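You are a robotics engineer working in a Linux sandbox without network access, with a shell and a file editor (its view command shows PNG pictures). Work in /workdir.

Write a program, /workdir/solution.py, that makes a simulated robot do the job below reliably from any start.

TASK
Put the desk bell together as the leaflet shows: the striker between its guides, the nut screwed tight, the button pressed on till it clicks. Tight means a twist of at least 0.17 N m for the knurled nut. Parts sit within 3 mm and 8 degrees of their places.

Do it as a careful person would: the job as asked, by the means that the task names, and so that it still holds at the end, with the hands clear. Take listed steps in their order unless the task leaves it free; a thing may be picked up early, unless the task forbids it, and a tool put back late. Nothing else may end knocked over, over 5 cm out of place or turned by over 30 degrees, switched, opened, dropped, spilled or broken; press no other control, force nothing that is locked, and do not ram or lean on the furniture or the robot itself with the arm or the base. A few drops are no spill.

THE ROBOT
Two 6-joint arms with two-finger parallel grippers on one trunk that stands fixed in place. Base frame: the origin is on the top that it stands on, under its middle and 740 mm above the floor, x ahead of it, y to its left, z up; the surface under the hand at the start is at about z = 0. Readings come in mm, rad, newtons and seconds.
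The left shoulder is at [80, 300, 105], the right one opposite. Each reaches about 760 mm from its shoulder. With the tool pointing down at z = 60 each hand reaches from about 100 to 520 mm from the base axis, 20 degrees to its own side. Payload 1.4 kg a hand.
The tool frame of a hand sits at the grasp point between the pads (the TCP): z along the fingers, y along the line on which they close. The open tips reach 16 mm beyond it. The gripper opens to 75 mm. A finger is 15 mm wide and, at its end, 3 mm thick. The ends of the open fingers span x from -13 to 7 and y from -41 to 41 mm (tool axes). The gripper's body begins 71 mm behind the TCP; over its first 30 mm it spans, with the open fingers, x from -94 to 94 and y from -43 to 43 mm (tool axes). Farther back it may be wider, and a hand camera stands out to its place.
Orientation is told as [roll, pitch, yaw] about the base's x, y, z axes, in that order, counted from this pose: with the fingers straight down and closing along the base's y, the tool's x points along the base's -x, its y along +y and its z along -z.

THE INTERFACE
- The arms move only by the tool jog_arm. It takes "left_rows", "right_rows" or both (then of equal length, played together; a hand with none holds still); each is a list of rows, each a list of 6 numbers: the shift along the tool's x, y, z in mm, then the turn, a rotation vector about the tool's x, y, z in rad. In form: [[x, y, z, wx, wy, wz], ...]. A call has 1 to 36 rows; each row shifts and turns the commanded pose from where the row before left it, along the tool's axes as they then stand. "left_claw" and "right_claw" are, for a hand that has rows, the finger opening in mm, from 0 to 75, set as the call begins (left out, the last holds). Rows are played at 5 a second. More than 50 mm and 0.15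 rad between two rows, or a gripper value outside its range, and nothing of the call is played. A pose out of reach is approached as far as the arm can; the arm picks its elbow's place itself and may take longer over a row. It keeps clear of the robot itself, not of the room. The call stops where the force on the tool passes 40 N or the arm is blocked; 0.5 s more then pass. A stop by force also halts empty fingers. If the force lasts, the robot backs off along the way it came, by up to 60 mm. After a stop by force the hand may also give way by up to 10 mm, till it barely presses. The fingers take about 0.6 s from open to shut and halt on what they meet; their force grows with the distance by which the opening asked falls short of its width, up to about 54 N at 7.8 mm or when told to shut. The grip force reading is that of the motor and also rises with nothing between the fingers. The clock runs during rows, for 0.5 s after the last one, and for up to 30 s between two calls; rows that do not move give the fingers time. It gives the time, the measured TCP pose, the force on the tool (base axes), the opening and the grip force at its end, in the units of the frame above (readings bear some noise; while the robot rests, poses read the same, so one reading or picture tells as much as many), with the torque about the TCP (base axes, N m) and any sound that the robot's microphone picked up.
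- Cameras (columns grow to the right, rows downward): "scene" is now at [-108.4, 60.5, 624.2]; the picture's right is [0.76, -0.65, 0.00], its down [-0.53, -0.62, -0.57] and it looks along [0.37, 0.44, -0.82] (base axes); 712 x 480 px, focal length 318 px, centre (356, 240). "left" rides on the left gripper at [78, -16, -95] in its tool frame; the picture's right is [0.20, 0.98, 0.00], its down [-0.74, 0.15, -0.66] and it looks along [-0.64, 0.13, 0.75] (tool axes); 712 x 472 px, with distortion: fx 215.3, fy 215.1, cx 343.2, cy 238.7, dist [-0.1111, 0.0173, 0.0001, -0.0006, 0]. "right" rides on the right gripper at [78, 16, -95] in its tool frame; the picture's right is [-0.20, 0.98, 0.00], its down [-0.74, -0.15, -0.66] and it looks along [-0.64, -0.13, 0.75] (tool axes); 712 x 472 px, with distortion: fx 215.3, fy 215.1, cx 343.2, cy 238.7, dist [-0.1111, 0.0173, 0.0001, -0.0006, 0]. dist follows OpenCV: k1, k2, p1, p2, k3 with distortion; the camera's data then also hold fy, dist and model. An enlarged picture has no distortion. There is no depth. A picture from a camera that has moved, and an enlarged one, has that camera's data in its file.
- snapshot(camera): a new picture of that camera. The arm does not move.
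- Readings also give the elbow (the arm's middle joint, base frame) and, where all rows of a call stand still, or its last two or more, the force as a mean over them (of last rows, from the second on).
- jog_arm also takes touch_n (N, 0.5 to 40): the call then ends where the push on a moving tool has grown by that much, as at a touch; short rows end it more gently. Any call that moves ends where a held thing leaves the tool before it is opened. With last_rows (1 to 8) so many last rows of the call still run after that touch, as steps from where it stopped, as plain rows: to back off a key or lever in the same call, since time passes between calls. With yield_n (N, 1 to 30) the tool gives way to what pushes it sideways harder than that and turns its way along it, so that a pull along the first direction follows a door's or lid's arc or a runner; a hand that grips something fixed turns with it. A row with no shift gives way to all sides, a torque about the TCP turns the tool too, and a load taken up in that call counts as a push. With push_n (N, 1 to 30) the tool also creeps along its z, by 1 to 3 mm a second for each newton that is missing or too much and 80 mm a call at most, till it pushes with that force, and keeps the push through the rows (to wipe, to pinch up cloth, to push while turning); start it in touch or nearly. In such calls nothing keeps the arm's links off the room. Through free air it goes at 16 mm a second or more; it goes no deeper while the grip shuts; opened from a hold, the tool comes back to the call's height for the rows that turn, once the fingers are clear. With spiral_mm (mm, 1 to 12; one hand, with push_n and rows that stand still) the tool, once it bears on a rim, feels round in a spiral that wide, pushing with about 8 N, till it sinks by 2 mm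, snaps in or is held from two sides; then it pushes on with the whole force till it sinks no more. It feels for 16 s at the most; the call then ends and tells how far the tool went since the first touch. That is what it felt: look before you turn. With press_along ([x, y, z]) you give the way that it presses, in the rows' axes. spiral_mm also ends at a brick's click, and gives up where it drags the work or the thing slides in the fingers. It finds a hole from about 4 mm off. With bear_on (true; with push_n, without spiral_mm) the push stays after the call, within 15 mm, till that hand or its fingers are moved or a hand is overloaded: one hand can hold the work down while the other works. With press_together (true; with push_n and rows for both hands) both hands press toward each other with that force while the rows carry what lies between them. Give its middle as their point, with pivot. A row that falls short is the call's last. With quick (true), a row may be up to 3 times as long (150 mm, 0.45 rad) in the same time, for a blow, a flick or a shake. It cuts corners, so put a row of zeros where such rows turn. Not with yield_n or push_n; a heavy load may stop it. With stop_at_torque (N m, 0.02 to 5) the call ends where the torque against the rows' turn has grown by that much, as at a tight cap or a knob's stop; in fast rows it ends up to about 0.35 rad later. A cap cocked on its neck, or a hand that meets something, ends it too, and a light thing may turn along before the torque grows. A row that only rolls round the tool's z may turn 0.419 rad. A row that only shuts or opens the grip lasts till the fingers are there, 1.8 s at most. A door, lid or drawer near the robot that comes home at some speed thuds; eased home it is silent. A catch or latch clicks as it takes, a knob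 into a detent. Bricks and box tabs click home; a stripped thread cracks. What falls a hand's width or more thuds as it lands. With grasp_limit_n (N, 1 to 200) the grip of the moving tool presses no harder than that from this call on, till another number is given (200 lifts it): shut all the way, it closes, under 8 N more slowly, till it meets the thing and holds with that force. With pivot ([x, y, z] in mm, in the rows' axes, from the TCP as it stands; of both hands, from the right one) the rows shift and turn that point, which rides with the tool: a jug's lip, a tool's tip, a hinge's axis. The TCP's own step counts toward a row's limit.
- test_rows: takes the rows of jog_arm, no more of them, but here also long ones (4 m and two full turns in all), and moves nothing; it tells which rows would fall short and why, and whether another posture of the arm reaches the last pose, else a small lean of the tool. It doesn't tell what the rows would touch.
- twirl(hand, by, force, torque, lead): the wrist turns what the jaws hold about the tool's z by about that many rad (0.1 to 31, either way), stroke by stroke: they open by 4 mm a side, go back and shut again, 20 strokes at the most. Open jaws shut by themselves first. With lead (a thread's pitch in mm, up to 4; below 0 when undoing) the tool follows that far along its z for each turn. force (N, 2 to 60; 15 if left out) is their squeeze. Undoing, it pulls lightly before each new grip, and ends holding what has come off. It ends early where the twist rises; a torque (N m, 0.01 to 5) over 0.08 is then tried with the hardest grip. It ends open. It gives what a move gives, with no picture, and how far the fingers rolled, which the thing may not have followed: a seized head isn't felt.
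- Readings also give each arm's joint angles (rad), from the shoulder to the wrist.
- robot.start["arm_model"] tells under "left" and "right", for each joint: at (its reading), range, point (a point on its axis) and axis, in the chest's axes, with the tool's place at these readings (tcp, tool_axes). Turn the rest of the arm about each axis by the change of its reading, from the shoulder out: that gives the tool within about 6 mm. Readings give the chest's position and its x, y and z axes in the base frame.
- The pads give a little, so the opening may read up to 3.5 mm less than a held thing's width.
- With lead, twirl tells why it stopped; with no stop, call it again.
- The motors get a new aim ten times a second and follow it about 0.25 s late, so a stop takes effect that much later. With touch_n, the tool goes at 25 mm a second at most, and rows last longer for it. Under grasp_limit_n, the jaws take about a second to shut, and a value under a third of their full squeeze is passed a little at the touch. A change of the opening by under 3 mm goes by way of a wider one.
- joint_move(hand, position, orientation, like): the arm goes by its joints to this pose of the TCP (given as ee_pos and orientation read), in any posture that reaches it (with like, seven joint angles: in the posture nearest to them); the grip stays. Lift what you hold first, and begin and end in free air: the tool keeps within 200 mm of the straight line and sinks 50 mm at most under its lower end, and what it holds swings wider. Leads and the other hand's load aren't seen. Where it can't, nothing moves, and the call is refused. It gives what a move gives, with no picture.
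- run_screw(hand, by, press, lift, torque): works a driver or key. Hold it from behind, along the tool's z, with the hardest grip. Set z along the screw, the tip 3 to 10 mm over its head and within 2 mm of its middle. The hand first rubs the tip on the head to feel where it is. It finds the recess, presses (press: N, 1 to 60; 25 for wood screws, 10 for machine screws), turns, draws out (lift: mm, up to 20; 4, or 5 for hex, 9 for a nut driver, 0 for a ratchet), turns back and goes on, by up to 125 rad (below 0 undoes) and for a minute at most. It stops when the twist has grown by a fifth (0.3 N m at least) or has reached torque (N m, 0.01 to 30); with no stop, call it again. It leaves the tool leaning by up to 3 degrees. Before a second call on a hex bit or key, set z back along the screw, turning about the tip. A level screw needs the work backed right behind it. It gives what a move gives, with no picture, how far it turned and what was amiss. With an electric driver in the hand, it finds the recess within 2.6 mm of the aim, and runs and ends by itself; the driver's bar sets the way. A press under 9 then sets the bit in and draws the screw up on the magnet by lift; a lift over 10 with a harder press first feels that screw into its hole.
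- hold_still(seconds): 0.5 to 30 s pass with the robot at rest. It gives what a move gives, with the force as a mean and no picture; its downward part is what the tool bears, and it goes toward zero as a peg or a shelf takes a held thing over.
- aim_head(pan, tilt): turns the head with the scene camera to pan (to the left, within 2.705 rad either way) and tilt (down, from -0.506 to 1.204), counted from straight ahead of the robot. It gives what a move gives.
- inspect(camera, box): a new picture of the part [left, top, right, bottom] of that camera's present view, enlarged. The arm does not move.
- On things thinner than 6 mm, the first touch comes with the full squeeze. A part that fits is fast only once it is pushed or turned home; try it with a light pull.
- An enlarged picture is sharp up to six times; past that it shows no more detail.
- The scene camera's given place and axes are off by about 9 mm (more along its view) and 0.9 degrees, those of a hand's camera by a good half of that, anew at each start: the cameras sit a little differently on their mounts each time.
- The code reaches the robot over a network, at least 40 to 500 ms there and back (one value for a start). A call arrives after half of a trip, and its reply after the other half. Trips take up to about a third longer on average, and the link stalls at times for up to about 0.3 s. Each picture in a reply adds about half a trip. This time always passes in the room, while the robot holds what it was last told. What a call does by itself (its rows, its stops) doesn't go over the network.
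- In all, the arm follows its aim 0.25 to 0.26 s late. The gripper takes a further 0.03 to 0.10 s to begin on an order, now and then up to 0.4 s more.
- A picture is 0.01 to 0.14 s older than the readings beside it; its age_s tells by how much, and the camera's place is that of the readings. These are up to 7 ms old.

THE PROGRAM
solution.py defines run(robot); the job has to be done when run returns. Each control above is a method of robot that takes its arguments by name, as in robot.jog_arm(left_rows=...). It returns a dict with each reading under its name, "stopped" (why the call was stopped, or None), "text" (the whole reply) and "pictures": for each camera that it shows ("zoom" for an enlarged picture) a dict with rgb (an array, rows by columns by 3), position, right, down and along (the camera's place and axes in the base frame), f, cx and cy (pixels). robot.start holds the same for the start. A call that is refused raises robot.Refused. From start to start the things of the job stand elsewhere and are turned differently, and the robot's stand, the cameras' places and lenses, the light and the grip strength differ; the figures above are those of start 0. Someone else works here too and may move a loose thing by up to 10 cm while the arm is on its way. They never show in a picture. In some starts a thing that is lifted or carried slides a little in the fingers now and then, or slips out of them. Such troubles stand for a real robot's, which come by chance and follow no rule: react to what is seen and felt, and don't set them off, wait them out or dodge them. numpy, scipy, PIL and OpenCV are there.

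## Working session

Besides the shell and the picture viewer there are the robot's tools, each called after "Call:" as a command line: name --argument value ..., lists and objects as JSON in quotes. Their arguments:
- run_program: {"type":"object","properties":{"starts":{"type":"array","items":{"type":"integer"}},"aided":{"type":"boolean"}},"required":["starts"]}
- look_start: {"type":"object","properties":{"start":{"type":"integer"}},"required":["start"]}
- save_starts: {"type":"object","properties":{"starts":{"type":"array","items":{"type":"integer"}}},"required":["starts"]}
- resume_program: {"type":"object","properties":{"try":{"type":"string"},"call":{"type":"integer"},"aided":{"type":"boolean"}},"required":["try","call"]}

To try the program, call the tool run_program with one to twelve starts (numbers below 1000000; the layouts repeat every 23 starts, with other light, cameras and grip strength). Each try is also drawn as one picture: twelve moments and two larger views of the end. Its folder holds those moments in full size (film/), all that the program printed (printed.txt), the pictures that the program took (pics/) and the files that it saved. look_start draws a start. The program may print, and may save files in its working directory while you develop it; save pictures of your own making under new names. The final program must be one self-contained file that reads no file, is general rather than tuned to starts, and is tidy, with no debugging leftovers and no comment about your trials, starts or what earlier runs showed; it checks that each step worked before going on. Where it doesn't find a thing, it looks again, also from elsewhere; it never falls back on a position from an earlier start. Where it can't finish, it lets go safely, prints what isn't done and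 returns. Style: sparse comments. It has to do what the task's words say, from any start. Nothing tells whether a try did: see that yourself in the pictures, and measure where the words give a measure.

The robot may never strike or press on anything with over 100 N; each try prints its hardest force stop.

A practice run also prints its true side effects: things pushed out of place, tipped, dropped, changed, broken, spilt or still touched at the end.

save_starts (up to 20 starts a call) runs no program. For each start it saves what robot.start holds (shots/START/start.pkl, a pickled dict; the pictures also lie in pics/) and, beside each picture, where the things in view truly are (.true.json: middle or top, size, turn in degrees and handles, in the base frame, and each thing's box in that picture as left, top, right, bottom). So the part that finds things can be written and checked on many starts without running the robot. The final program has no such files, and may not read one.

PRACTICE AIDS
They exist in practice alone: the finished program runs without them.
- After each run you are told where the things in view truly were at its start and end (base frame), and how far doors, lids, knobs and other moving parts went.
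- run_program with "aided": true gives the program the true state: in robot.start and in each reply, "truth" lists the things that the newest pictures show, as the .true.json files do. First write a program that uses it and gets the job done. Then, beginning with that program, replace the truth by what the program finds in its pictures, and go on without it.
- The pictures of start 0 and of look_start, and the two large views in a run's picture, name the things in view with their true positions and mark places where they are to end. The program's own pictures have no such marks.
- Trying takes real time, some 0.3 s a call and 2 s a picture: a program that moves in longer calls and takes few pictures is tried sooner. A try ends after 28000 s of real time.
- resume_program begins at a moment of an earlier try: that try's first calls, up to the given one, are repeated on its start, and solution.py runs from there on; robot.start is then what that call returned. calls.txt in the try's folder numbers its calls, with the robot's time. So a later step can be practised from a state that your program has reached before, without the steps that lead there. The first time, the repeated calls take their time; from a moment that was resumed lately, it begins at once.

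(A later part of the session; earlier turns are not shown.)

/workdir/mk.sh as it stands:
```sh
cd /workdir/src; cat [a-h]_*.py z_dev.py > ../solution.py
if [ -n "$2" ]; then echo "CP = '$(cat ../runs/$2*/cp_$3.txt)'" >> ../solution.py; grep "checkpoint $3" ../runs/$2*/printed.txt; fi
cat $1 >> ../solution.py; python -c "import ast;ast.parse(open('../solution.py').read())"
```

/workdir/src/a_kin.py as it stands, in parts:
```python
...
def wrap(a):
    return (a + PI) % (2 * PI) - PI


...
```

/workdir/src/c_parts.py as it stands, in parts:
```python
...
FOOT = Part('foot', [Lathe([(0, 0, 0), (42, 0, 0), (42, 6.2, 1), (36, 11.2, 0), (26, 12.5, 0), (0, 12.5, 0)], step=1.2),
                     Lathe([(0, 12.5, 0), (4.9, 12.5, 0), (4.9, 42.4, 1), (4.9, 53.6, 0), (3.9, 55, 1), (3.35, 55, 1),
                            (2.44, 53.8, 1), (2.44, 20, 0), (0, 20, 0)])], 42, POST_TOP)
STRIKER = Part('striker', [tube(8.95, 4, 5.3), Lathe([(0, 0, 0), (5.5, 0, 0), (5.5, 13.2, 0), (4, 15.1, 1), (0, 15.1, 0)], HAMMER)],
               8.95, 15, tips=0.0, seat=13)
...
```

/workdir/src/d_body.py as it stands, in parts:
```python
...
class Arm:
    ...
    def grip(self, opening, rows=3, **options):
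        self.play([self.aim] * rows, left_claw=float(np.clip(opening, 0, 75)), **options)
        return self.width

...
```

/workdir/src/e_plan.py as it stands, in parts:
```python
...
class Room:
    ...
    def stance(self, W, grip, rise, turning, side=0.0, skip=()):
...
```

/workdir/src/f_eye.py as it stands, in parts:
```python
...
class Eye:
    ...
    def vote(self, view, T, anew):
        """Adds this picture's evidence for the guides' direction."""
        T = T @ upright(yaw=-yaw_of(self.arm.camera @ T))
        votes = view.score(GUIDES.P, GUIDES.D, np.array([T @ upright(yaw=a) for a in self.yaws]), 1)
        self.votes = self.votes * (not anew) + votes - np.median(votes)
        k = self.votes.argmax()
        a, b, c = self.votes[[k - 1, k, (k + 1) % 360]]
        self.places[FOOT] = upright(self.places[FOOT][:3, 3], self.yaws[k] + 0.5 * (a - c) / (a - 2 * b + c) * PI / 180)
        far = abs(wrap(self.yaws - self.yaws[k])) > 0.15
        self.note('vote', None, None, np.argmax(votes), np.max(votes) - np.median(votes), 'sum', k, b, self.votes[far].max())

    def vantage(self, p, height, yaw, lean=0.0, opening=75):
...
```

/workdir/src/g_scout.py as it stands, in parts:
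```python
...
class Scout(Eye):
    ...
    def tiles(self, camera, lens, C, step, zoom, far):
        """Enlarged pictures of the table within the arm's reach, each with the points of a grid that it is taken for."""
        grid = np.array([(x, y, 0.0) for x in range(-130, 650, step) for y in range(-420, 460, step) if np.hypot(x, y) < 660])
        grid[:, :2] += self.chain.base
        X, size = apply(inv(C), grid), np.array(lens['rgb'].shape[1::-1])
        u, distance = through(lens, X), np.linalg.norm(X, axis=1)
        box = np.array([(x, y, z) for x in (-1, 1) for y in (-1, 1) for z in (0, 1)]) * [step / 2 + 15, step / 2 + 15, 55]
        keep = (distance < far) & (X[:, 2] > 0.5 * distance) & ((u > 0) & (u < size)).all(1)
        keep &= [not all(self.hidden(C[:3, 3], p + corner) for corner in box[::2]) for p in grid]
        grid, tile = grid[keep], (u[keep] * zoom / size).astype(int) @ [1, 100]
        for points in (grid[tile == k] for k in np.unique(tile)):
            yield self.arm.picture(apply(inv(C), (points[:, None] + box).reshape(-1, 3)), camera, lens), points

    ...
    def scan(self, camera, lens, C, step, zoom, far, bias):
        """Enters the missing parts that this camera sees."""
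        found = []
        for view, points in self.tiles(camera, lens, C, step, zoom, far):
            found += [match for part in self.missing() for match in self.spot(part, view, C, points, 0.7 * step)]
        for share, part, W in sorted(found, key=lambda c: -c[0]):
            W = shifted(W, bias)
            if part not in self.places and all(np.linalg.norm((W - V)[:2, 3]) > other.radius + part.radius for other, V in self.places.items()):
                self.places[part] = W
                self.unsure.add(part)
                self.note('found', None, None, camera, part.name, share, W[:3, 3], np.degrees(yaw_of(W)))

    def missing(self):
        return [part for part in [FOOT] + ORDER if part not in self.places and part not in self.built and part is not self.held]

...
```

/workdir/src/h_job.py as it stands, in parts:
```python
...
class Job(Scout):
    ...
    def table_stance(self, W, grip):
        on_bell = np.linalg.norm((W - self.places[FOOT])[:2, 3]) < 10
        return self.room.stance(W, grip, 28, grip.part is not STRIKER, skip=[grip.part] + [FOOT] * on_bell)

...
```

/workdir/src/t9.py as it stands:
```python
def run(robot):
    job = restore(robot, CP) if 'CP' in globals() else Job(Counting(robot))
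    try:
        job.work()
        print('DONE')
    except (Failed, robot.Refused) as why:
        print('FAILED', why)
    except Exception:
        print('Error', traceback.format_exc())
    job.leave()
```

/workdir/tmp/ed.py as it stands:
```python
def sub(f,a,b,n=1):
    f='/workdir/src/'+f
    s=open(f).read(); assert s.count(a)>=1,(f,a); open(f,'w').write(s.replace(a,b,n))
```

```bash
cd /workdir && head -30 runs/039_start1/printed.txt | cut -c1-170; cat > tmp/e1.py <<'EOF'
from ed import sub
sub('h_job.py',"""        on_bell = np.linalg.norm((W - self.places[FOOT])[:2, 3]) < 10
        return self.room.stance(W, grip, 28, grip.part is not STRIKER, skip=[grip.part] + [FOOT] * on_bell)""",
"""        on_bell = np.linalg.norm((W - self.places[FOOT])[:2, 3]) < 10
        return self.room.stance(W, grip, 28, grip.part is not STRIKER, skip=[grip.part, FOOT] if on_bell else [grip.part])""")
sub('f_eye.py',"""        far = abs(wrap(self.yaws - self.yaws[k])) > 0.15
        self.note('vote', None, None, np.argmax(votes), np.max(votes) - np.median(votes), 'sum', k, b, self.votes[far].max())
""","")
EOF
./py tmp/e1.py; sh mk.sh t9.py
```

```text
   1.3 [1] leaflet 0.581 [598.01 234.57]
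  13.0 [2] leaflet 0.582 [598.01 234.54]
  13.0 found scene button 0.906 [136.64 323.37  -0.  ] -0.000
  13.0 found scene washer 0.871 [477.55 496.61  14.  ] -0.000
  13.0 found scene nut 0.838 [301.94 285.41   0.  ] 0.000
  13.0 found scene plunger 0.775 [563.81 542.42   8.  ] 0.002
  13.0 found scene gong 0.755 [233.79 228.82   0.  ] -0.001
  13.0 found scene spacer 0.728 [516.93 398.24  -0.  ] 0.001
  13.0 found scene foot 0.719 [270.93 379.48   0.  ] 0.001
  13.0 found scene striker 0.699 [404.12 412.07   0.  ] 61.288
  39.1 [3] fingers 0.881 [-6.85  1.53 14.83]
  39.1 vote 277 0.419986 sum 277 0.420 0.101
  39.1 [4] foot 0.672 True [273.55 374.83  -0.  ] -82.766 moved [ 2.62 -4.65 -0.  ] sur 0.586 scale 1.000
  42.8 [5] foot 0.206 False [273.55 374.83  -0.  ] -82.766 moved [0. 0. 0.] sur 0.586 scale 0.978
  42.8 [6] foot 0.219 False [273.55 374.83  -0.  ] -82.766 moved [0. 0. 0.] sur 0.586 scale 0.897
  42.8 AGAIN the foot is not where it was
  55.9 [7] leaflet 0.581 [598.05 234.63]
  55.9 found scene foot 0.713 [321.68 388.23   0.  ] 0.000
  69.3 vote 278 0.3590777 sum 278 0.752 0.222
  69.3 [8] foot 0.746 True [321.8  388.02   0.03] -82.394 moved [ 0.13 -0.21  0.03] sur 2.629 scale 1.001
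  71.9 vote 278 0.49119997 sum 278 1.243 0.341
  71.9 [9] foot 0.694 True [318.13 386.39   0.03] -82.144 moved [-3.68 -1.63  0.  ] sur 3.176 scale 1.000
  76.4 vote 279 0.40655297 sum 278 1.632 0.425
  76.4 [10] foot 0.751 True [316.9  386.66   0.01] -81.911 moved [-1.22  0.28 -0.01] sur 3.450 scale 1.000
  80.1 vote 279 0.46809992 sum 278 1.987 0.519
  80.1 [11] foot 0.727 True [316.81 386.14   0.03] -81.700 moved [-0.09 -0.52  0.01] sur 1.570 scale 1.000
  82.8 vote 279 0.28828287 sum 278 2.231 0.564
  82.8 [12] foot 0.689 True [318.28 387.11   0.01] -81.618 moved [ 1.47  0.97 -0.02] sur 3.496 scale 1.000
  82.8 body 6 [  0.14  -6.34  -4.48  31.81   5.87  18.54   0.     0.67   2.12   7.75   7.39   0.   444.8   36.75  49.23  99.07  54.48  34.6    0.57  -0.18   0.03   0.51  
checkpoint beforestriker after call 78
```

```bash
cd /workdir && cat > tmp/e1.py <<'EOF'
from ed import sub
sub('g_scout.py',"""        box = np.array([(x, y, z) for x in (-1, 1) for y in (-1, 1) for z in (0, 1)]) * [step / 2 + 15, step / 2 + 15, 55]
""","""        half = step / 2 + max(15, min(part.radius for part in self.missing()))
        box = np.array([(x, y, z) for x in (-half, half) for y in (-half, half) for z in (0, 55)])
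""")
sub('g_scout.py',"""        found = []
        for view, points in self.tiles(camera, lens, C, step, zoom, far):
""","""        found = []
        for view, points in self.tiles(camera, lens, C, step, zoom, far) if self.missing() else ():
""")
EOF
./py tmp/e1.py; sh mk.sh t9.py
```

```text
(no output)
```

Call:
run_program --starts '[1,0,8,14]'

```text
start 1: the program ran to its end; ended at 699 s after 722 calls; force stops 0; side effects: none; picture: runs/040_start1/film.png
truly, at the start (base frame, mm): bell foot middle [280.0, 373.0, 28.0], turned -81.0 degrees; bell striker middle [419.0, 412.0, 8.0], turned 60.0 degrees; bell spacer middle [530.0, 391.0, 11.0], turned -171.0 degrees; bell gong middle [242.0, 221.0, 14.0], turned 153.0 degrees; bell plunger middle [578.0, 538.0, 36.0], turned -152.0 degrees; knurled nut middle [311.0, 278.0, 5.0], turned -50.0 degrees; bell button middle [144.0, 317.0, 6.0], turned -152.0 degrees; bell parts board middle [534.0, 515.0, 13.0], turned -152.0 degrees
truly, at the end (base frame, mm): bell foot middle [277.0, 373.0, 28.0], turned -84.0 degrees; bell striker middle [278.0, 365.0, 20.0], turned -85.0 degrees; bell gong middle [278.0, 373.0, 31.0], turned -81.0 degrees; bell plunger middle [277.0, 374.0, 48.0], turned 132.0 degrees; knurled nut middle [277.0, 373.0, 50.0], turned 42.0 degrees; bell button middle [277.0, 374.0, 75.0], turned -86.0 degrees; bell parts board middle [535.0, 515.0, 13.0], turned -152.0 degrees; bell leaflet middle [606.0, 225.0, 133.0], turned -130.0 degrees
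1.9 grip button -0.300 16 False [-0.64 -0.22  2.56  1.09  1.47  0.33]
 657.6 [175] button 0.865 True [135.47 317.21  -0.05] -123.750 moved [-0.69  0.03 -0.02] sur 1.691 scale 0.998
 659.3 [176] button 0.855 True [135.11 317.52  -0.04] -123.750 moved [-0.37  0.31  0.  ] sur 6.002 scale 1.000
 660.8 [177] button 0.793 True [135.13 317.55  -0.05] -123.750 moved [ 0.02  0.04 -0.01] sur 0.177 scale 0.998
 660.8 miss [0.39 0.62 0.63] 0.023
 660.8 before [-0.75 -0.    0.63]
 663.5 shut 14.900 37.500
 663.5 [178] held button 0.831 d [-0.23  0.6  -0.09] [-0.14  0.36 -0.  ] y 0.093 scale 0.999
 665.2 [179] held button 0.891 d [-0.05 -0.02 -0.13] [0.14 0.15 0.  ] y 0.106 scale 0.999
 672.3 [180] held button 0.840 d [-0.06  0.01 -0.14] [ 0.02 -0.24 -0.  ] y 0.085 scale 0.999
 672.3 [181] foot 0.845 True [268.87 373.69   0.01] -81.529 moved [-0.04  0.37 -0.07] sur 3.358 scale 1.000
 674.4 [182] held button 0.802 d [-0.02 -0.02 -0.08] [-0.09 -0.12 -0.  ] y 0.094 scale 0.999
 674.4 [183] foot 0.806 True [268.99 373.7    0.06] -81.529 moved [0.12 0.   0.05] sur 4.972 scale 1.003
 674.4 aside [-0.26  1.85] gap 4.776 lean [0.27 0.31]
 681.5 centred [0.34 1.51]
 681.5 [184] held button 0.783 d [ 0. -0. -0.] [ 0.06  0.04 -0.  ] y 0.091 scale 1.000
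 681.5 [185] foot 0.829 True [269.18 373.04   0.1 ] -81.529 moved [ 0.19 -0.66  0.04] sur 14.977 scale 1.003
 681.5 aside [0.88 0.61] gap 3.577 lean [ 0.55 -0.37]
 684.4 centred [0.14 0.08]
 684.4 [186] held button 0.827 d [-0.02  0.01 -0.01] [ 0.04 -0.06 -0.  ] y 0.084 scale 1.000
 684.4 [187] foot 0.812 True [269.16 372.93   0.11] -81.529 moved [-0.02 -0.11  0.01] sur 1.146 scale 1.001
 684.4 aside [ 0.03 -0.04] gap 3.342 lean [ 1.04 -0.06]
 686.3 [188] held button 0.855 d [-0.06 -0.01 -0.16] [0.08 0.05 0.  ] y 0.096 scale 0.999
 686.3 [189] foot 0.822 True [268.86 373.16   0.12] -81.529 moved [-0.3   0.23  0.01] sur 2.296 scale 1.000
 686.3 entered [ 0.38 -0.79 -5.76] [-1.5, -0.9, 1.1]
 688.0 SOUND/STOP jog_arm snap None
 688.0 press 6 [0.7, -0.8, 2.0] [-1.19  0.08 68.3 ] True
 689.3 [190] held button 0.823 d [-0.02 -0.04 -0.1 ] [-0.13  0.03  0.  ] y 0.116 scale 0.999
 689.3 [191] foot 0.828 True [269.26 372.77   0.13] -81.529 moved [ 0.39 -0.39  0.01] sur 1.511 scale 1.000
 689.3 seated [-0.7  -0.23 67.78] 69 [0.5, 0.2, 0.9]
 692.5 [192] foot 0.842 True [269.2  372.64   0.15] -81.529 moved [-0.06 -0.12  0.03] sur 2.142 scale 1.003
 692.5 [193] on bell button 0.859 [-0.46  0.41 68.95] [-0.72 -0.03 67.79] [-0.55 -0.39  0.  ]
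DONE

start 0: the program ran to its end; ended at 635 s after 512 calls; force stops 0; side effects: none; picture: runs/040_start0/film.png
truly, at the start (base frame, mm): bell foot middle [376.0, 316.0, 28.0], turned -31.0 degrees; bell striker middle [333.0, 417.0, 8.0], turned 178.0 degrees; bell spacer middle [422.0, 439.0, 11.0], turned 176.0 degrees; fibre washer middle [515.0, 464.0, 16.0], turned -131.0 degrees; bell gong middle [199.0, 180.0, 14.0], turned 120.0 degrees; bell plunger middle [581.0, 539.0, 36.0], turned -131.0 degrees; knurled nut middle [257.0, 392.0, 5.0], turned -163.0 degrees; bell button middle [155.0, 297.0, 6.0], turned 129.0 degrees; bell leaflet middle [563.0, 111.0, 133.0], turned -135.0 degrees; bell parts board middle [548.0, 502.0, 13.0], turned -131.0 degrees
truly, at the end (base frame, mm): bell foot middle [376.0, 316.0, 28.0], turned -34.0 degrees; bell striker middle [381.0, 312.0, 20.0], turned -37.0 degrees; bell spacer middle [375.0, 317.0, 28.0], turned -145.0 degrees; fibre washer middle [375.0, 316.0, 41.0], turned 100.0 degrees; bell gong middle [375.0, 316.0, 31.0], turned -133.0 degrees; bell plunger middle [376.0, 316.0, 48.0], turned 141.0 degrees; knurled nut middle [376.0, 316.0, 50.0], turned -112.0 degrees; bell button middle [376.0, 316.0, 75.0], turned 5.0 degrees; bell leaflet middle [563.0, 111.0, 133.0], turned -135.0 degrees; bell parts board middle [549.0, 503.0, 13.0], turned -131.0 degrees
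[-0.09  0.28  0.01] sur 4.450 scale 0.999
 594.5 miss [-0.03  0.81 -0.48] 0.689
 594.5 before [-0.42 -0.7  -0.48]
 597.0 shut 15.000 32.400
 597.0 [162] held button 0.682 d [-0.7   1.12 -0.56] [-0.09  0.01  0.  ] y 0.182 scale 0.995
 598.8 [163] held button 0.801 d [-0.13 -0.01 -0.29] [-0.12  0.17 -0.  ] y 0.153 scale 0.998
 605.3 [164] held button 0.832 d [-0.35 -0.08 -0.76] [-0.06 -0.26  0.  ] y 0.216 scale 0.994
 605.3 [165] foot 0.744 True [380.92 319.14  -0.  ] -31.129 moved [-0.95  0.14  0.11] sur 0.868 scale 1.000
 607.3 [166] held button 0.878 d [-0.2  -0.08 -0.41] [ 0.   -0.15 -0.  ] y 0.233 scale 0.996
 607.3 [167] foot 0.726 True [380.76 319.3    0.  ] -31.129 moved [-0.16  0.16  0.01] sur 0.620 scale 1.001
 607.3 aside [0.84 1.19] gap 3.266 lean [ 0.2  -0.12]
 609.1 centred [-0.18  0.21]
 609.1 [168] held button 0.885 d [-0.18 -0.07 -0.38] [ 0.02 -0.04 -0.  ] y 0.267 scale 0.997
 609.1 [169] foot 0.720 True [380.74 319.76   0.01] -31.129 moved [-0.02  0.46  0.  ] sur 23.896 scale 1.002
 609.1 aside [-0.33  1.05] gap 3.026 lean [ 0.39 -0.  ]
 616.3 centred [-1.37 -0.34]
 616.3 [170] held button 0.858 d [-0.08  0.03 -0.16] [-0.15 -0.05  0.  ] y 0.202 scale 0.999
 616.3 [171] foot 0.701 True [380.75 320.     0.01] -31.129 moved [0.01 0.24 0.  ] sur 2.084 scale 1.000
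 616.3 aside [-1.43  0.12] gap 3.559 lean [ 1.42 -0.35]
 620.2 centred [-0.37 -0.05]
 620.2 [172] held button 0.858 d [-0.05 -0.03 -0.05] [-0.07  0.   -0.  ] y 0.217 scale 0.999
 620.2 [173] foot 0.717 True [380.89 320.1    0.01] -31.129 moved [0.13 0.1  0.  ] sur 4.504 scale 1.000
 620.2 aside [0.15 0.1 ] gap 3.631 lean [ 0.84 -0.37]
 622.2 [174] held button 0.805 d [-0.05 -0.01 -0.17] [-0.1  -0.06  0.  ] y 0.223 scale 0.999
 622.2 [175] foot 0.709 True [380.81 319.52   0.01] -31.129 moved [-0.07 -0.59 -0.  ] sur 4.831 scale 0.999
 622.2 entered [-0.64 -0.61 -6.19] [-2.7, -0.6, -0.1]
 624.0 press 6 [0.3, 0.1, 2.8] [ 0.42 -1.87 67.77] False
 625.0 SOUND/STOP jog_arm snap None
 625.0 press 11 [0.0, 0.5, 7.7] [ 1.2  -1.6  66.52] True
 626.3 [176] held button 0.804 d [ 0.02 -0.    0.06] [-0.03 -0.01 -0.  ] y 0.208 scale 1.001
 626.3 [177] foot 0.691 True [380.5  320.24   0.01] -31.129 moved [-0.31  0.72 -0.01] sur 3.607 scale 0.999
 626.3 seated [ 0.8  -0.86 66.81] 69 [-2.3, 0.4, 0.8]
 629.5 [178] foot 0.738 True [380.4  320.19   0.02] -31.129 moved [-0.1  -0.05  0.02] sur 1.653 scale 1.002
 629.5 [179] on bell button 0.828 [ 0.28  0.21 69.74] [ 0.84 -0.62 67.44] [ 0.11  0.45 -0.  ]
DONE

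start 8: the program ran to its end; ended at 840 s after 580 calls; force stops 0; side effects: none; picture: runs/040_start8/film.png
truly, at the start (base frame, mm): bell foot middle [221.0, 127.0, 28.0], turned 98.0 degrees; bell striker middle [299.0, 369.0, 8.0], turned 177.0 degrees; bell spacer middle [363.0, 449.0, 11.0], turned -25.0 degrees; fibre washer middle [310.0, 279.0, 16.0], turned -153.0 degrees; bell gong middle [148.0, 241.0, 14.0], turned 55.0 degrees; bell plunger middle [398.0, 325.0, 36.0], turned -153.0 degrees; knurled nut middle [115.0, 70.0, 5.0], turned 23.0 degrees; bell button middle [-8.0, 249.0, 6.0], turned -35.0 degrees; bell parts board middle [354.0, 302.0, 13.0], turned -153.0 degrees; bell leaflet middle [357.0, -45.0, 133.0], turned -147.0 degrees
truly, at the end (base frame, mm): bell foot middle [221.0, 128.0, 28.0], turned 95.0 degrees; bell striker middle [220.0, 135.0, 20.0], turned 93.0 degrees; bell spacer middle [220.0, 128.0, 28.0], turned 170.0 degrees; fibre washer middle [221.0, 129.0, 41.0], turned -126.0 degrees; bell gong middle [221.0, 129.0, 31.0], turned -104.0 degrees; bell plunger middle [221.0, 128.0, 48.0], turned 69.0 degrees; knurled nut middle [221.0, 128.0, 50.0], turned -45.0 degrees; bell leaflet middle [357.0, -45.0, 133.0], turned -147.0 degrees
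66 scale 0.995
 765.9 [156] plunger 0.768 True [401.93 327.41   7.93] -179.995 moved [ 0.13 -0.17 -0.01] sur 1.255 scale 0.996
 765.9 miss [-1.42 -0.95 -0.06] -0.946
 765.9 before [ 1.51  1.1  -0.05]
 769.6 shut 7.800 19.000
 769.6 [157] held plunger 0.560 d [-1.24 -1.3  -0.37] [ 0.48 -0.06 -0.  ] y -0.055 scale 0.991
 772.2 [158] held plunger 0.546 d [-0.1   0.03 -0.02] [-0.05  0.35 -0.  ] y -0.144 scale 0.999
 782.3 [159] held plunger 0.589 d [-0.2  -0.08 -0.21] [-0.3  -0.02 -0.  ] y -0.071 scale 0.998
 782.3 [160] foot 0.742 True [226.99 130.12  -0.  ] 97.589 moved [-0.81  2.35  0.28] sur 1.711 scale 1.000
 785.0 [161] held plunger 0.521 d [-0.59  0.04 -0.81] [ 0.15 -0.13  0.  ] y -0.143 scale 0.992
 785.0 [162] foot 0.740 True [228.47 128.1    0.06] 97.589 moved [ 1.48 -2.02  0.06] sur 1.729 scale 1.002
 785.0 aside [ 1.52 -2.33] gap 4.982 lean [-0.03 -0.07]
 788.9 centred [ 0.35 -0.17]
 788.9 [163] held plunger 0.662 d [ 0.05 -0.15  0.06] [-0.07  0.1  -0.  ] y -0.067 scale 1.000
 788.9 [164] foot 0.752 True [228.2  128.08   0.06] 97.589 moved [-0.27 -0.02  0.01] sur 2.278 scale 1.000
 788.9 aside [-0.12 -0.15] gap 4.443 lean [ 0.02 -0.05]
 791.6 [165] held plunger 0.600 d [-0.34  0.15 -0.45] [ 1.03 -0.01  0.  ] y -0.215 scale 0.996
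 791.6 [166] foot 0.761 True [227.99 128.12   0.08] 97.589 moved [-0.21  0.04  0.01] sur 0.828 scale 1.001
 791.6 entered [ 1.6   0.62 -6.33] [0.3, 0.7, 0.6]
 794.9 [167] held plunger 0.661 d [ 0.35 -0.06  0.38] [-0.86 -0.34 -0.  ] y -0.188 scale 1.004
 794.9 [168] foot 0.754 True [227.89 127.88   0.1 ] 97.589 moved [-0.1  -0.25  0.02] sur 1.138 scale 1.001
 794.9 seated [ 0.37 -0.2  19.94] 20 [1.1, -2.4, 2.3]
 799.7 [169] foot 0.722 True [227.86 128.21   0.11] 97.589 moved [-0.03  0.33  0.01] sur 3.113 scale 1.002
 799.7 [170] on bell plunger 0.803 [-0.16 -0.16 19.46] [ 0.25 -0.3  19.74] [-0.01 -0.4  -0.  ]
checkpoint beforebutton after call 530
 806.1 SOUND/STOP jog_arm None stopped in row 16 (left hand): the arm was blocked (arm near the robot's body); the commanded pose is now the measured one
 807.2 AGAIN the arm was stopped on its way
 811.4 AGAIN the arm was stopped on its way
 815.5 AGAIN the arm was stopped on its way
 819.5 AGAIN the arm was stopped on its way
 823.3 AGAIN the arm was stopped on its way
 827.3 AGAIN the arm was stopped on its way
 831.2 AGAIN the arm was stopped on its way
 835.1 AGAIN the arm was stopped on its way
FAILED the arm was stopped on its way
 839.3 AGAIN the arm was stopped on its way

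start 14: the program ran to its end; ended at 1179 s after 1304 calls; force stops 0; side effects: none; picture: runs/040_start14/film.png
truly, at the start (base frame, mm): bell foot middle [112.0, 118.0, 28.0], turned -159.0 degrees; bell striker middle [1.0, 240.0, 8.0], turned 149.0 degrees; bell spacer middle [103.0, 468.0, 11.0], turned 17.0 degrees; fibre washer middle [244.0, 266.0, 16.0], turned -74.0 degrees; bell gong middle [224.0, 23.0, 14.0], turned 39.0 degrees; bell plunger middle [217.0, 362.0, 36.0], turned -74.0 degrees; knurled nut middle [143.0, 23.0, 5.0], turned 119.0 degrees; bell button middle [101.0, -37.0, 6.0], turned 113.0 degrees; bell leaflet middle [436.0, 237.0, 133.0], turned -101.0 degrees; bell parts board middle [230.0, 315.0, 13.0], turned -74.0 degrees; printer hood middle [215.0, -550.0, 40.0], turned -90.0 degrees; ribbon cassette middle [95.0, -540.0, 14.0], turned -90.0 degrees
truly, at the end (base frame, mm): bell foot middle [111.0, 119.0, 28.0], turned 175.0 degrees; fibre washer middle [112.0, 119.0, 41.0], turned -117.0 degrees; bell gong middle [112.0, 119.0, 31.0], turned 15.0 degrees; bell plunger middle [111.0, 119.0, 48.0], turned -89.0 degrees; knurled nut middle [111.0, 119.0, 50.0], turned -20.0 degrees; bell button middle [111.0, 119.0, 75.0], turned 33.0 degrees; printer hood middle [215.0, -550.0, 40.0], turned -90.0 degrees; bell parts board middle [231.0, 315.0, 13.0], turned -75.0 degrees; bell leaflet middle [436.0, 237.0, 133.0], turned -101.0 degrees
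[272] foot 0.790 True [104.47 119.46  -0.08] -158.636 moved [0.73 0.27 0.02] sur 2.657 scale 1.000
1128.9 seated [ 0.44 -0.43 19.66] 20 [2.8, -2.3, 2.9]
1132.7 [273] foot 0.753 True [104.28 119.43  -0.1 ] -158.636 moved [-0.2  -0.03 -0.02] sur 3.203 scale 0.999
1132.7 [274] on bell plunger 0.748 [ 0.01 -0.33 19.53] [-0.18 -0.55 19.  ] [-0.31 -0.31  0.  ]
checkpoint beforebutton after call 1268
1140.2 [275] button 0.763 True [ 94.26 -37.67  -0.03] 0.001 moved [16.27 -9.44 -0.03] sur 1.551 scale 0.991
1141.5 grip button 0 16 False [ 1.48  0.49  1.65  1.01  1.57 -0.09]
1143.6 [276] button 0.688 True [ 94.27 -37.92  -0.04] 90.001 moved [ 0.01 -0.25 -0.01] sur 0.245 scale 0.998
1145.5 [277] button 0.608 True [ 93.71 -37.94  -0.07] 90.001 moved [-0.56 -0.02 -0.03] sur 6.254 scale 0.994
1147.1 [278] button 0.619 True [ 92.53 -37.9   -0.02] 90.001 moved [-1.18  0.04  0.05] sur 16.065 scale 1.012
1147.1 miss [ 0.92 -1.52  0.3 ] 0.924
1147.1 before [-1.55 -0.92  0.31]
1150.0 shut 14.900 38.300
1150.0 [279] held button 0.662 d [-0.72  0.76 -1.11] [-0.08  0.69 -0.  ] y 0.277 scale 0.990
1152.0 [280] held button 0.767 d [-0.39 -0.04 -0.48] [0.09 0.29 0.  ] y 0.251 scale 0.995
1159.7 [281] held button 0.914 d [-0.26 -0.08 -0.21] [0.06 0.09 0.  ] y 0.288 scale 0.997
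1159.7 [282] foot 0.734 True [104.18 119.8    0.11] -158.636 moved [-0.1   0.37  0.21] sur 2.742 scale 1.004
1162.2 [283] held button 0.885 d [0.1  0.03 0.12] [-0.06 -0.    0.  ] y 0.232 scale 1.001
1162.2 [284] foot 0.726 True [104.72 119.67   0.12] -158.636 moved [ 0.54 -0.13  0.01] sur 14.347 scale 1.002
1162.2 aside [0.23 0.03] gap 3.269 lean [-0.02  0.36]
1164.6 [285] held button 0.905 d [0.18 0.   0.22] [ 0.02  0.04 -0.  ] y 0.241 scale 1.002
1164.6 [286] foot 0.712 True [104.57 119.81   0.14] -158.636 moved [-0.15  0.14  0.02] sur 1.012 scale 1.001
1164.6 entered [-0.11 -0.64 -5.61] [1.4, 0.8, 0.6]
1166.7 press 6 [-0.5, -1.5, 2.3] [ 1.54 -0.88 68.34] False
1167.8 SOUND/STOP jog_arm snap None
1167.8 press 11 [-0.8, -1.1, 9.4] [ 1.54  0.39 66.82] True
1169.1 [287] held button 0.898 d [0.18 0.04 0.21] [ 0.05 -0.09  0.  ] y 0.220 scale 1.002
1169.1 [288] foot 0.739 True [104.4  119.88   0.15] -158.636 moved [-0.17  0.06  0.01] sur 0.516 scale 1.001
1169.1 seated [ 1.33  0.29 66.74] 69 [0.0, -1.0, 2.7]
1172.7 [289] foot 0.714 True [104.36 119.85   0.18] -158.636 moved [-0.04 -0.03  0.03] sur 1.264 scale 1.002
1172.7 [290] on bell button 0.905 [-0.02 -0.21 68.95] [ 0.96 -0.34 67.49] [-0.09  0.23  0.  ]
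DONE
```

```bash
cd /workdir; cat > summ.py <<'EOF'
import sys,glob,re
for d in sorted(glob.glob(f'runs/{sys.argv[1]}*'),key=lambda d:(d.split('_')[0],int(d.split('start')[1]))):
    if len(sys.argv)>2 and d.split('start')[1] not in sys.argv[2:]: continue
    print('=====',d)
    for l in open(d+'/printed.txt'):
        l=l.rstrip()
        m=re.search(r'\] (?:held |on bell )?\w+ (?:wide )?(0\.\d+)',l)
        if (re.search(r'AGAIN|SOUND|FAILED|DONE|lost|Error|Traceback|sweep|False \[.*sur|wide|found left|not done',l) and 'snap None' not in l) or (m and float(m.group(1))<0.48): print(l[:150])
EOF
python summ.py 040; grep -n "grip \|twists\|regrip" runs/040_start14/printed.txt | cut -c1-150 | head -90
```

```text
===== runs/040_start0
 125.3 [32] spacer 0.138 False [425.04 442.18   0.01] -157.500 moved [0. 0. 0.] sur 0.174 scale 1.020
 125.3 [33] spacer 0.118 False [425.04 442.18   0.01] -157.500 moved [0. 0. 0.] sur 0.174 scale 1.043
 125.3 AGAIN the spacer is not where it was
 127.2 found left spacer 0.732 [430.23 365.76   0.  ] 0.000
 286.4 sweep 0 4.100
DONE
===== runs/040_start1
 130.9 [37] spacer 0.310 False [517.87 392.79  -0.  ] -168.749 moved [0. 0. 0.] sur 0.020 scale 0.987
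 298.9 sweep 0 4.200
 552.4 [147] held plunger 0.277 d [-5.01  0.6  -2.71] [ 0.3  -0.09  0.  ] y 1.830 scale 0.956
 552.4 [148] held plunger wide 0.341 d [-6.81  0.18  6.98] [-2.04 27.52  0.54] y 2.140 scale 0.971
 555.9 [149] held plunger 0.323 d [-5.33  0.48 -2.88] [-0.22 -0.32 -0.  ] y 1.939 scale 0.953
 555.9 [150] held plunger wide 0.706 d [-7.88  1.19 -3.49] [-1.28 -5.8  -0.13] y 1.169 scale 0.935
 619.8 AGAIN the arm was stopped on its way
 629.2 AGAIN the arm was stopped on its way
 636.0 AGAIN the arm was stopped on its way
 643.1 AGAIN the arm was stopped on its way
 649.8 AGAIN the arm was stopped on its way
DONE
===== runs/040_start8
 233.4 [58] held washer 0.351 d [-1.64  0.51 -1.75] [0.4  0.03 0.  ] y 0.319 scale 0.982
 233.4 [59] held washer wide 0.660 d [-0.19  0.96  0.36] [ 5.71 -0.35 -0.  ] y -0.140 scale 1.002
 469.1 sweep 0 4.100
 806.1 SOUND/STOP jog_arm None stopped in row 16 (left hand): the arm was blocked (arm near the robot's body); the commanded pose is now the measured 
 807.2 AGAIN the arm was stopped on its way
 811.4 AGAIN the arm was stopped on its way
 815.5 AGAIN the arm was stopped on its way
 819.5 AGAIN the arm was stopped on its way
 823.3 AGAIN the arm was stopped on its way
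 827.3 AGAIN the arm was stopped on its way
 831.2 AGAIN the arm was stopped on its way
 835.1 AGAIN the arm was stopped on its way
FAILED the arm was stopped on its way
 839.3 AGAIN the arm was stopped on its way
===== runs/040_start14
  85.3 found left spacer 0.755 [ 93.17 474.61  -0.  ] -0.001
  94.9 SOUND/STOP jog_arm None stopped in row 25 (left hand): the arm was blocked (arm near the robot's body); the commanded pose is now the measured 
  95.8 AGAIN the arm was stopped on its way
 207.9 AGAIN the striker has to be gripped anew
 363.6 [82] held washer 0.402 d [1.77 0.3  2.56] [-0.09  0.75 -0.  ] y -0.463 scale 1.025
 363.6 [83] held washer wide 0.739 d [-0.15  0.09  0.25] [ 1.19  4.4  -0.09] y -0.065 scale 1.001
 436.1 [108] held gong 0.406 d [-0.24 -1.99 -1.34] [-0.4   0.19 -0.  ] y 1.684 scale 0.985
 436.1 [109] held gong 0.431 d [-0.67 -2.47 -0.92] [ 0.03  0.13 -0.  ] y 1.917 scale 0.985
 436.1 [110] held gong wide 0.839 d [1.5  0.79 3.28] [ 4.29 -9.3   0.02] y 0.007 scale 1.030
 545.1 AGAIN the gong did not go on
 646.1 [175] held nut 0.359 d [-2.99 -0.64 -2.52] [ 0.38 -0.36 -0.  ] y 0.512 scale 0.970
 646.1 [176] held nut 0.371 d [ 0.06  0.6  -0.66] [ 0.2   0.34 -0.  ] y -0.594 scale 0.997
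 646.1 [177] held nut wide 0.854 d [0.16 0.02 1.13] [  0.1  -12.18  -0.02] y -0.009 scale 1.008
 687.8 [188] held nut 0.450 d [-0.85 -0.12 -0.44] [ 0.64 -1.02 -0.  ] y 0.144 scale 0.992
 687.8 [189] held nut wide 0.879 d [0.51 0.09 0.65] [ 0.09 -4.06 -0.01] y -0.022 scale 1.007
 758.9 AGAIN the nut did not go on
 804.3 sweep -0.150 4.600
DONE
24:  99.2 grip striker 0 11.000 False [ 2.29 -0.52  2.62  1.05  1.57  0.47]
40: 210.6 grip striker 0 17.900 False [ 0.8  -0.05  2.33  0.87  1.57 -0.1 ]
79: 267.6 grip spacer 0 16.880 False [-1.4  -0.14  2.34  0.94  1.57 -0.02]
109: 308.5 grip washer 0 22 False [ 0.17 -0.13  2.34  0.93  1.57 -0.03]
152: 377.9 grip gong 0 58 False [1.04 0.4  1.79 0.96 1.57 0.06]
274: 592.0 grip nut 0 25.000 False [1.24 0.27 1.96 0.92 1.57 0.45]
399: 817.4 regrip [ 4.23  0.85 -2.6 ] [ 2.86  1.4  -0.71]
400: 837.9 twists [0.03, 0.04, 0.07, 0.03, 0.06, 0.01, 0.1, 0.07, 0.1, 0.07, 0.14, 0.1] [-2.0, -0.6, 19.5] 23.200
404: 857.3 regrip [ 0.89  0.49 -1.45] [ 2.19  2.47 -3.5 ]
405: 878.4 twists [0.08, 0.08, 0.05, 0.06, 0.09, 0.06, 0.02, 0.07, 0.05, 0.09, 0.11, 0.06] [1.1, -2.5, 17.9] 22.900
409: 898.1 regrip [ 1.49 -0.48 -0.57] [ 0.94  2.22 -5.14]
410: 919.2 twists [0.05, 0.08, 0.07, 0.04, 0.06, 0.1, 0.08, 0.09, 0.1, 0.08, 0.1, 0.07] [-3.5, 1.7, 21.4] 23.600
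414: 934.4 regrip [ 0.42  0.02 -0.11] [ 0.42  0.02 -0.11]
415: 951.1 twists [0.09, 0.04, 0.09, 0.05, 0.04, 0.05, 0.11, -0.01] [-0.1, -0.8, 3.3] 23.800
419: 964.3 regrip [ 0.47 -1.09  3.63] [ 0.04 -0.51  1.42]
420: 979.9 twists [0.09, 0.03, 0.06, 0.08, 0.05, 0.07, 0.05, 0.01] [0.2, -1.0, 2.6] 22.900
424: 995.8 regrip [ 0.88 -0.17  2.19] [ 0.09 -1.17  2.3 ]
425:1011.3 twists [0.04, 0.07, 0.05, 0.04, 0.08, 0.11, 0.08, 0.01] [-0.5, -0.6, 3.2] 23.800
429:1027.8 regrip [-1.56  0.71  1.98] [1.21 0.11 1.28]
430:1049.5 twists [0.1, 0.07, 0.01, 0.05, 0.09, 0.04, 0.14, 0.2, 0.17, 0.13, 0.17, -0.06] [0.5, 0.8, 6.7] 22.900
434:1067.2 regrip [-0.77  1.49  1.13] [ 0.31 -0.07  1.28]
435:1078.0 twists [0.15, 0.18, 0.18, 0.26, 0.62] [0.6, 2.1, 15.7] 23.000
440:1091.1 grip plunger 0 9.000 False [-0.42 -0.24  2.27  1.11  1.57 -0.03]
474:1141.5 grip button 0 16 False [ 1.48  0.49  1.65  1.01  1.57 -0.09]
```

```bash
cd /workdir && ls runs/040_start1 | grep -v "^o[0-9]" ; head -5 runs/040_start1/calls.txt | cut -c1-300; grep -n "reach" runs/040_start1/calls.txt | cut -c1-400 | head; sed -n '/checkpoint beforebutton/,/grip button/p' runs/040_start1/printed.txt | cut -c1-200; ls -la --time-style=full-iso runs/040_start*/printed.txt
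```

```text
calls.txt
cp_beforebutton.txt
cp_beforegong.txt
cp_beforenut.txt
cp_beforeplunger.txt
cp_beforespacer.txt
cp_beforestriker.txt
cp_beforewasher.txt
film
film.png
fits.pkl
pics
printed.txt
solution.py
1 1.3 s aim_head
2 1.4 s snapshot
3 4.6 s test_rows
4 7.9 s jog_arm
5 8.0 s test_rows
checkpoint beforebutton after call 494
 619.8 AGAIN the arm was stopped on its way
 621.4 [174] button 0.820 True [136.17 317.18  -0.03] -0.000 moved [-4.11 -1.52 -0.03] sur 0.917 scale 0.993
 622.5 grip button -0.300 16 False [-0.64 -0.22  2.56  1.09  1.47  0.33]
-rw-r--r-- 1 agent agent 23821 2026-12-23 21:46:59.800458951 +0000 runs/040_start0/printed.txt
-rw-r--r-- 1 agent agent 25950 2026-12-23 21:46:43.190891601 +0000 runs/040_start1/printed.txt
-rw-r--r-- 1 agent agent 38794 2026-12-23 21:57:48.393629871 +0000 runs/040_start14/printed.txt
-rw-r--r-- 1 agent agent 23005 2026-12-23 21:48:28.197575229 +0000 runs/040_start8/printed.txt
```

```bash
cd /workdir && sed -n '152,400p' runs/040_start14/printed.txt | grep -v "\] foot 0.[6-9]" | cut -c1-140 | head -130
```

```text
 377.9 grip gong 0 58 False [1.04 0.4  1.79 0.96 1.57 0.06]
 379.9 [90] gong 0.754 True [215.01  28.07  -0.  ] 123.750 moved [-0.81  0.7   0.  ] sur 3.433 scale 1.004
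 381.6 [91] gong 0.698 True [214.56  27.89   0.  ] 123.750 moved [-0.45 -0.18  0.01] sur 3.895 scale 1.005
 383.5 [92] gong 0.745 True [214.35  27.45   0.01] 123.750 moved [-0.21 -0.44  0.01] sur 4.246 scale 1.002
 383.5 miss [ 1.63 -3.59 -0.15] -0.655
 387.1 [93] gong 0.731 True [214.31  27.47   0.01] 123.750 moved [-0.04  0.02  0.  ] sur 0.096 scale 1.001
 387.1 miss [ 1.46 -2.76 -0.11] -0.342
 391.9 [94] gong 0.709 True [214.38  27.4    0.01] 123.750 moved [ 0.07 -0.08 -0.  ] sur 0.105 scale 0.998
 391.9 miss [-7.04  7.23 -0.43] 6.135
 394.8 [95] gong 0.717 True [214.12  27.21   0.01] 123.750 moved [-0.25 -0.18  0.  ] sur 3.333 scale 1.003
 394.8 before [ 1.    0.33 -0.88]
 398.3 shut 56.900 16.000
 398.3 [96] held gong 0.760 d [0.25 0.05 0.19] [-0.43  0.71 -0.  ] y 0.035 scale 1.002
 400.2 [97] held gong 0.794 d [0.04 0.05 0.11] [-0.09  0.25 -0.  ] y 0.023 scale 1.001
 408.9 [98] held gong 0.834 d [ 0.05  0.05 -0.  ] [ 0.08 -0.15 -0.  ] y 0.006 scale 1.000
 411.7 [100] held gong 0.754 d [0.03 0.01 0.2 ] [-0.2   0.45 -0.  ] y 0.009 scale 1.001
 411.7 aside [ 0.79 -2.48] gap 4.845 lean [ 0.35 -0.16]
 414.6 centred [ 0.39 -0.1 ]
 414.6 [102] held gong 0.781 d [0.05 0.04 0.12] [ 0.02 -0.08  0.  ] y 0.013 scale 1.001
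 414.6 aside [ 0.77 -0.5 ] gap 4.506 lean [ 0.05 -0.29]
 419.7 centred [ 0.54 -0.18]
 419.7 [104] held gong 0.791 d [0.05 0.02 0.08] [-0.03 -0.04 -0.  ] y 0.028 scale 1.001
 419.7 aside [ 0.73 -0.11] gap 4.633 lean [ 0.06 -0.31]
 426.9 centred [1.68 0.18]
 426.9 [106] held gong 0.796 d [0.02 0.03 0.06] [-0.02  0.05 -0.  ] y 0.018 scale 1.001
 426.9 aside [ 1.49 -0.03] gap 4.900 lean [-0.09 -0.28]
 434.3 centred [3.27 0.4 ]
 436.1 [108] held gong 0.406 d [-0.24 -1.99 -1.34] [-0.4   0.19 -0.  ] y 1.684 scale 0.985
 436.1 [109] held gong 0.431 d [-0.67 -2.47 -0.92] [ 0.03  0.13 -0.  ] y 1.917 scale 0.985
 436.1 [110] held gong wide 0.839 d [1.5  0.79 3.28] [ 4.29 -9.3   0.02] y 0.007 scale 1.030
 436.1 entered [ 3.4  -0.61 -0.4 ] [1.5, 2.6, 3.3]
 442.8 [112] held gong 0.866 d [-0.07 -0.12 -0.21] [ 0.25 -0.14 -0.  ] y 0.085 scale 0.998
 442.8 aside [ 1.94 -2.06] gap 6.024 lean [-0.36 -0.42]
 450.3 centred [2.19 0.27]
 450.3 [114] held gong 0.825 d [-0.1  -0.05 -0.15] [0.05 0.02 0.  ] y 0.069 scale 0.999
 450.3 aside [ 1.65 -0.49] gap 6.581 lean [-1.27 -0.01]
 457.6 centred [2.39 0.25]
 457.6 [116] held gong 0.799 d [-0.04 -0.04 -0.05] [ 0.03 -0.04  0.  ] y 0.073 scale 0.999
 457.6 aside [2.5  0.39] gap 7.325 lean [-2.39 -0.03]
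 464.8 centred [2.74 0.3 ]
 464.8 [118] held gong 0.767 d [-0.12 -0.07 -0.1 ] [-0.15  0.14 -0.  ] y 0.072 scale 0.999
 464.8 aside [2.54 0.14] gap 8.786 lean [-4.71 -0.26]
 473.1 centred [ 4.28 -1.92]
 474.4 [120] held gong 0.821 d [0.06 0.04 0.55] [ 0.26 -1.18  0.  ] y 0.046 scale 1.004
 474.4 entered [ 4.44 -4.5   0.39] [-0.9, 3.1, 7.9]
 479.3 [122] held gong 0.874 d [0.24 0.11 0.07] [ 0.48 -0.72  0.  ] y 0.090 scale 1.002
 479.3 aside [ 1.66 -1.15] gap 5.419 lean [-1.08 -0.34]
 486.4 centred [2.8  0.57]
 486.4 [124] held gong 0.851 d [0.18 0.13 0.14] [ 0.08 -0.22 -0.  ] y 0.072 scale 1.002
 486.4 aside [3.14 0.12] gap 5.927 lean [-2.71 -0.34]
 494.2 centred [ 3.77 -0.84]
 494.2 [126] held gong 0.820 d [0.1  0.04 0.12] [-0.11  0.07 -0.  ] y 0.107 scale 1.001
 494.2 aside [ 3.99 -1.19] gap 6.793 lean [-3.55 -0.76]
 501.8 centred [3.08 0.48]
 501.8 [128] held gong 0.832 d [0.07 0.07 0.07] [ 0.06 -0.01 -0.  ] y 0.088 scale 1.001
 501.8 aside [2.93 0.4 ] gap 6.841 lean [-3.55 -0.49]
 509.3 centred [ 1.79 -0.07]
 510.6 [130] held gong 0.790 d [0.08 0.04 0.39] [ 0.92 -1.64  0.  ] y 0.095 scale 1.003
 510.6 entered [ 3.67 -0.79 -0.42] [-0.4, 3.2, 6.3]
 514.8 [132] held gong 0.871 d [0.24 0.14 0.29] [ 0.15 -0.47  0.  ] y 0.106 scale 1.003
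 514.8 aside [ 2.41 -2.17] gap 5.225 lean [-0.33 -0.33]
 522.2 centred [3.32 0.03]
 522.2 [134] held gong 0.865 d [0.22 0.17 0.21] [ 0.06 -0.14  0.  ] y 0.083 scale 1.003
 522.2 aside [ 3.33 -0.34] gap 5.503 lean [-1.89 -0.71]
 529.3 centred [2.56 0.31]
 529.3 [136] held gong 0.870 d [0.17 0.11 0.16] [0.   0.05 0.  ] y 0.091 scale 1.002
 529.3 aside [2.63 0.48] gap 6.468 lean [-4.35 -0.79]
 536.5 centred [1.79 0.15]
 536.5 [138] held gong 0.842 d [0.11 0.11 0.14] [0.04 0.03 0.  ] y 0.067 scale 1.002
 536.5 aside [ 1.64 -0.08] gap 5.974 lean [-1.91 -0.47]
 543.8 centred [4.08 0.44]
 545.1 [140] held gong 0.844 d [0.16 0.02 0.39] [ 0.51 -1.47 -0.  ] y 0.133 scale 1.003
 545.1 entered [ 5.76 -1.16 -0.23] [0.2, 4.1, 6.0]
 545.1 AGAIN the gong did not go on
 557.7 [142] held gong 0.727 d [0.13 0.12 0.34] [ 0.18 -0.34 -0.  ] y 0.114 scale 1.003
 560.5 [144] held gong 0.750 d [0.39 0.26 0.21] [ 0.15 -0.45 -0.  ] y 0.083 scale 1.004
 560.5 aside [ 2.67 -2.19] gap 6.322 lean [ 0.58 -0.31]
 567.7 centred [3.45 1.01]
 567.7 [146] held gong 0.713 d [0.25 0.19 0.18] [ 0.1  -0.13  0.  ] y 0.067 scale 1.003
 567.7 aside [3.29 0.81] gap 6.710 lean [-2.15  0.21]
 574.9 centred [3.94 1.52]
 574.9 [148] held gong 0.717 d [0.2  0.13 0.15] [ 0.07 -0.08 -0.  ] y 0.068 scale 1.002
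 574.9 aside [3.99 1.23] gap 6.964 lean [-2.14  0.17]
 576.6 centred [0.27 0.23]
 576.6 [150] held gong 0.732 d [0.12 0.05 0.13] [-0.09  0.07  0.  ] y 0.100 scale 1.001
 576.6 aside [0.09 0.21] gap 6.873 lean [-1.08  0.51]
 578.6 [152] held gong 0.788 d [0.07 0.06 0.13] [0.05 0.21 0.  ] y 0.089 scale 1.001
 578.6 [153] foot 0.546 True [102.87 121.04   0.33] -158.636 moved [-0.23  0.09 -0.03] sur 5.374 scale 0.999
 578.6 entered [ 1.36 -0.73 -5.11] [1.8, 1.6, -0.5]
 581.0 [154] held gong 0.792 d [-0.07 -0.07 -0.05] [-0.18  0.06 -0.  ] y 0.130 scale 0.999
 581.0 [155] foot 0.533 True [103.15 120.85   0.34] -158.636 moved [ 0.28 -0.19  0.  ] sur 2.072 scale 0.999
 581.0 seated [ 0.07 -0.33 17.93] 17 [-0.8, -3.9, 2.2]
 584.6 [157] on bell gong 0.845 [-0.01 -0.06 17.24] [-0.51  0.   16.98] [0.02 0.73 0.  ]
checkpoint beforenut after call 866
 590.8 [158] nut 0.740 True [134.29  27.04   0.01] 0.001 moved [-0.02 -2.83  0.01] sur 0.045 scale 1.002
 592.0 grip nut 0 25.000 False [1.24 0.27 1.96 0.92 1.57 0.45]
 594.7 [159] nut 0.758 True [133.57  26.68  -0.  ] 135.001 moved [-0.72 -0.37 -0.01] sur 3.287 scale 1.004
 596.5 [160] nut 0.785 True [133.25  26.46   0.  ] 135.001 moved [-0.32 -0.22  0.  ] sur 1.949 scale 1.004
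 598.1 [161] nut 0.792 True [133.36  26.49   0.03] 135.001 moved [0.11 0.03 0.03] sur 1.710 scale 1.003
 598.1 miss [-1.37 -1.32  0.1 ] -1.902
 599.5 [162] nut 0.802 True [133.24  26.38   0.04] 135.001 moved [-0.12 -0.11  0.01] sur 1.335 scale 1.004
 599.5 miss [-0.12 -0.16  0.1 ] -0.200
 599.5 before [-0.   0.2  0.1]
 602.9 shut 24.100 16.800
 602.9 [163] held nut 0.783 d [0.28 0.13 0.55] [-0.    0.25 -0.  ] y -0.046 scale 1.005
 604.9 [164] held nut 0.805 d [0.12 0.03 0.16] [ 0.02  0.12 -0.  ] y -0.035 scale 1.002
 613.0 [165] held nut 0.791 d [ 0.03 -0.05  0.1 ] [ 0.02 -0.34  0.  ] y 0.027 scale 1.001
 615.1 [167] held nut 0.789 d [ 0.01  0.02 -0.  ] [0.07 0.01 0.  ] y 0.013 scale 1.000
 615.1 aside [ 2.07 -1.54] gap 5.778 lean [0.16 0.19]
 622.3 centred [4.66 0.12]
 622.3 [169] held nut 0.785 d [-0.03  0.02 -0.07] [0.07 0.06 0.  ] y -0.007 scale 0.999
 622.3 aside [ 4.73 -0.08] gap 7.905 lean [-2.1  0.1]
 629.6 centred [5.53 0.75]
 629.6 [171] held nut 0.806 d [0.09 0.01 0.11] [ 0.04 -0.01  0.  ] y -0.021 scale 1.001
 629.6 aside [5.65 0.76] gap 11.917 lean [-5.75  0.59]
 637.2 centred [4.04 0.3 ]
 637.2 [173] held nut 0.823 d [0.14 0.01 0.16] [-0.16 -0.1   0.  ] y -0.017 scale 1.002
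 637.2 aside [ 4.21 -0.3 ] gap 13.835 lean [-6.86 -1.09]
 644.8 centred [3.2  0.34]
 646.1 [175] held nut 0.359 d [-2.99 -0.64 -2.52] [ 0.38 -0.36 -0.  ] y 0.512 scale 0.970
 646.1 [176] held nut 0.371 d [ 0.06  0.6  -0.66] [ 0.2   0.34 -0.  ] y -0.594 scale 0.997
 646.1 [177] held nut wide 0.854 d [0.16 0.02 1.13] [  0.1  -12.18  -0.02] y -0.009 scale 1.008
 646.1 entered [ 4.39 -1.26 -1.4 ] [-0.6, 1.8, 3.4]
 656.8 [179] held nut 0.807 d [-0.73 -0.13 -0.54] [-0.    0.27 -0.  ] y 0.097 scale 0.993
 656.8 aside [2.5  0.07] gap 5.937 lean [0.31 0.44]
 664.3 centred [4.71 0.64]
 664.3 [181] held nut 0.833 d [-0.4  -0.05 -0.32] [-0.07 -0.03  0.  ] y 0.068 scale 0.996
 664.3 aside [4.54 0.76] gap 6.694 lean [-2.32 -0.08]
 671.8 centred [4.67 0.49]
 671.8 [183] held nut 0.903 d [-0.21 -0.04 -0.19] [ 0.12 -0.17 -0.  ] y 0.066 scale 0.998
```

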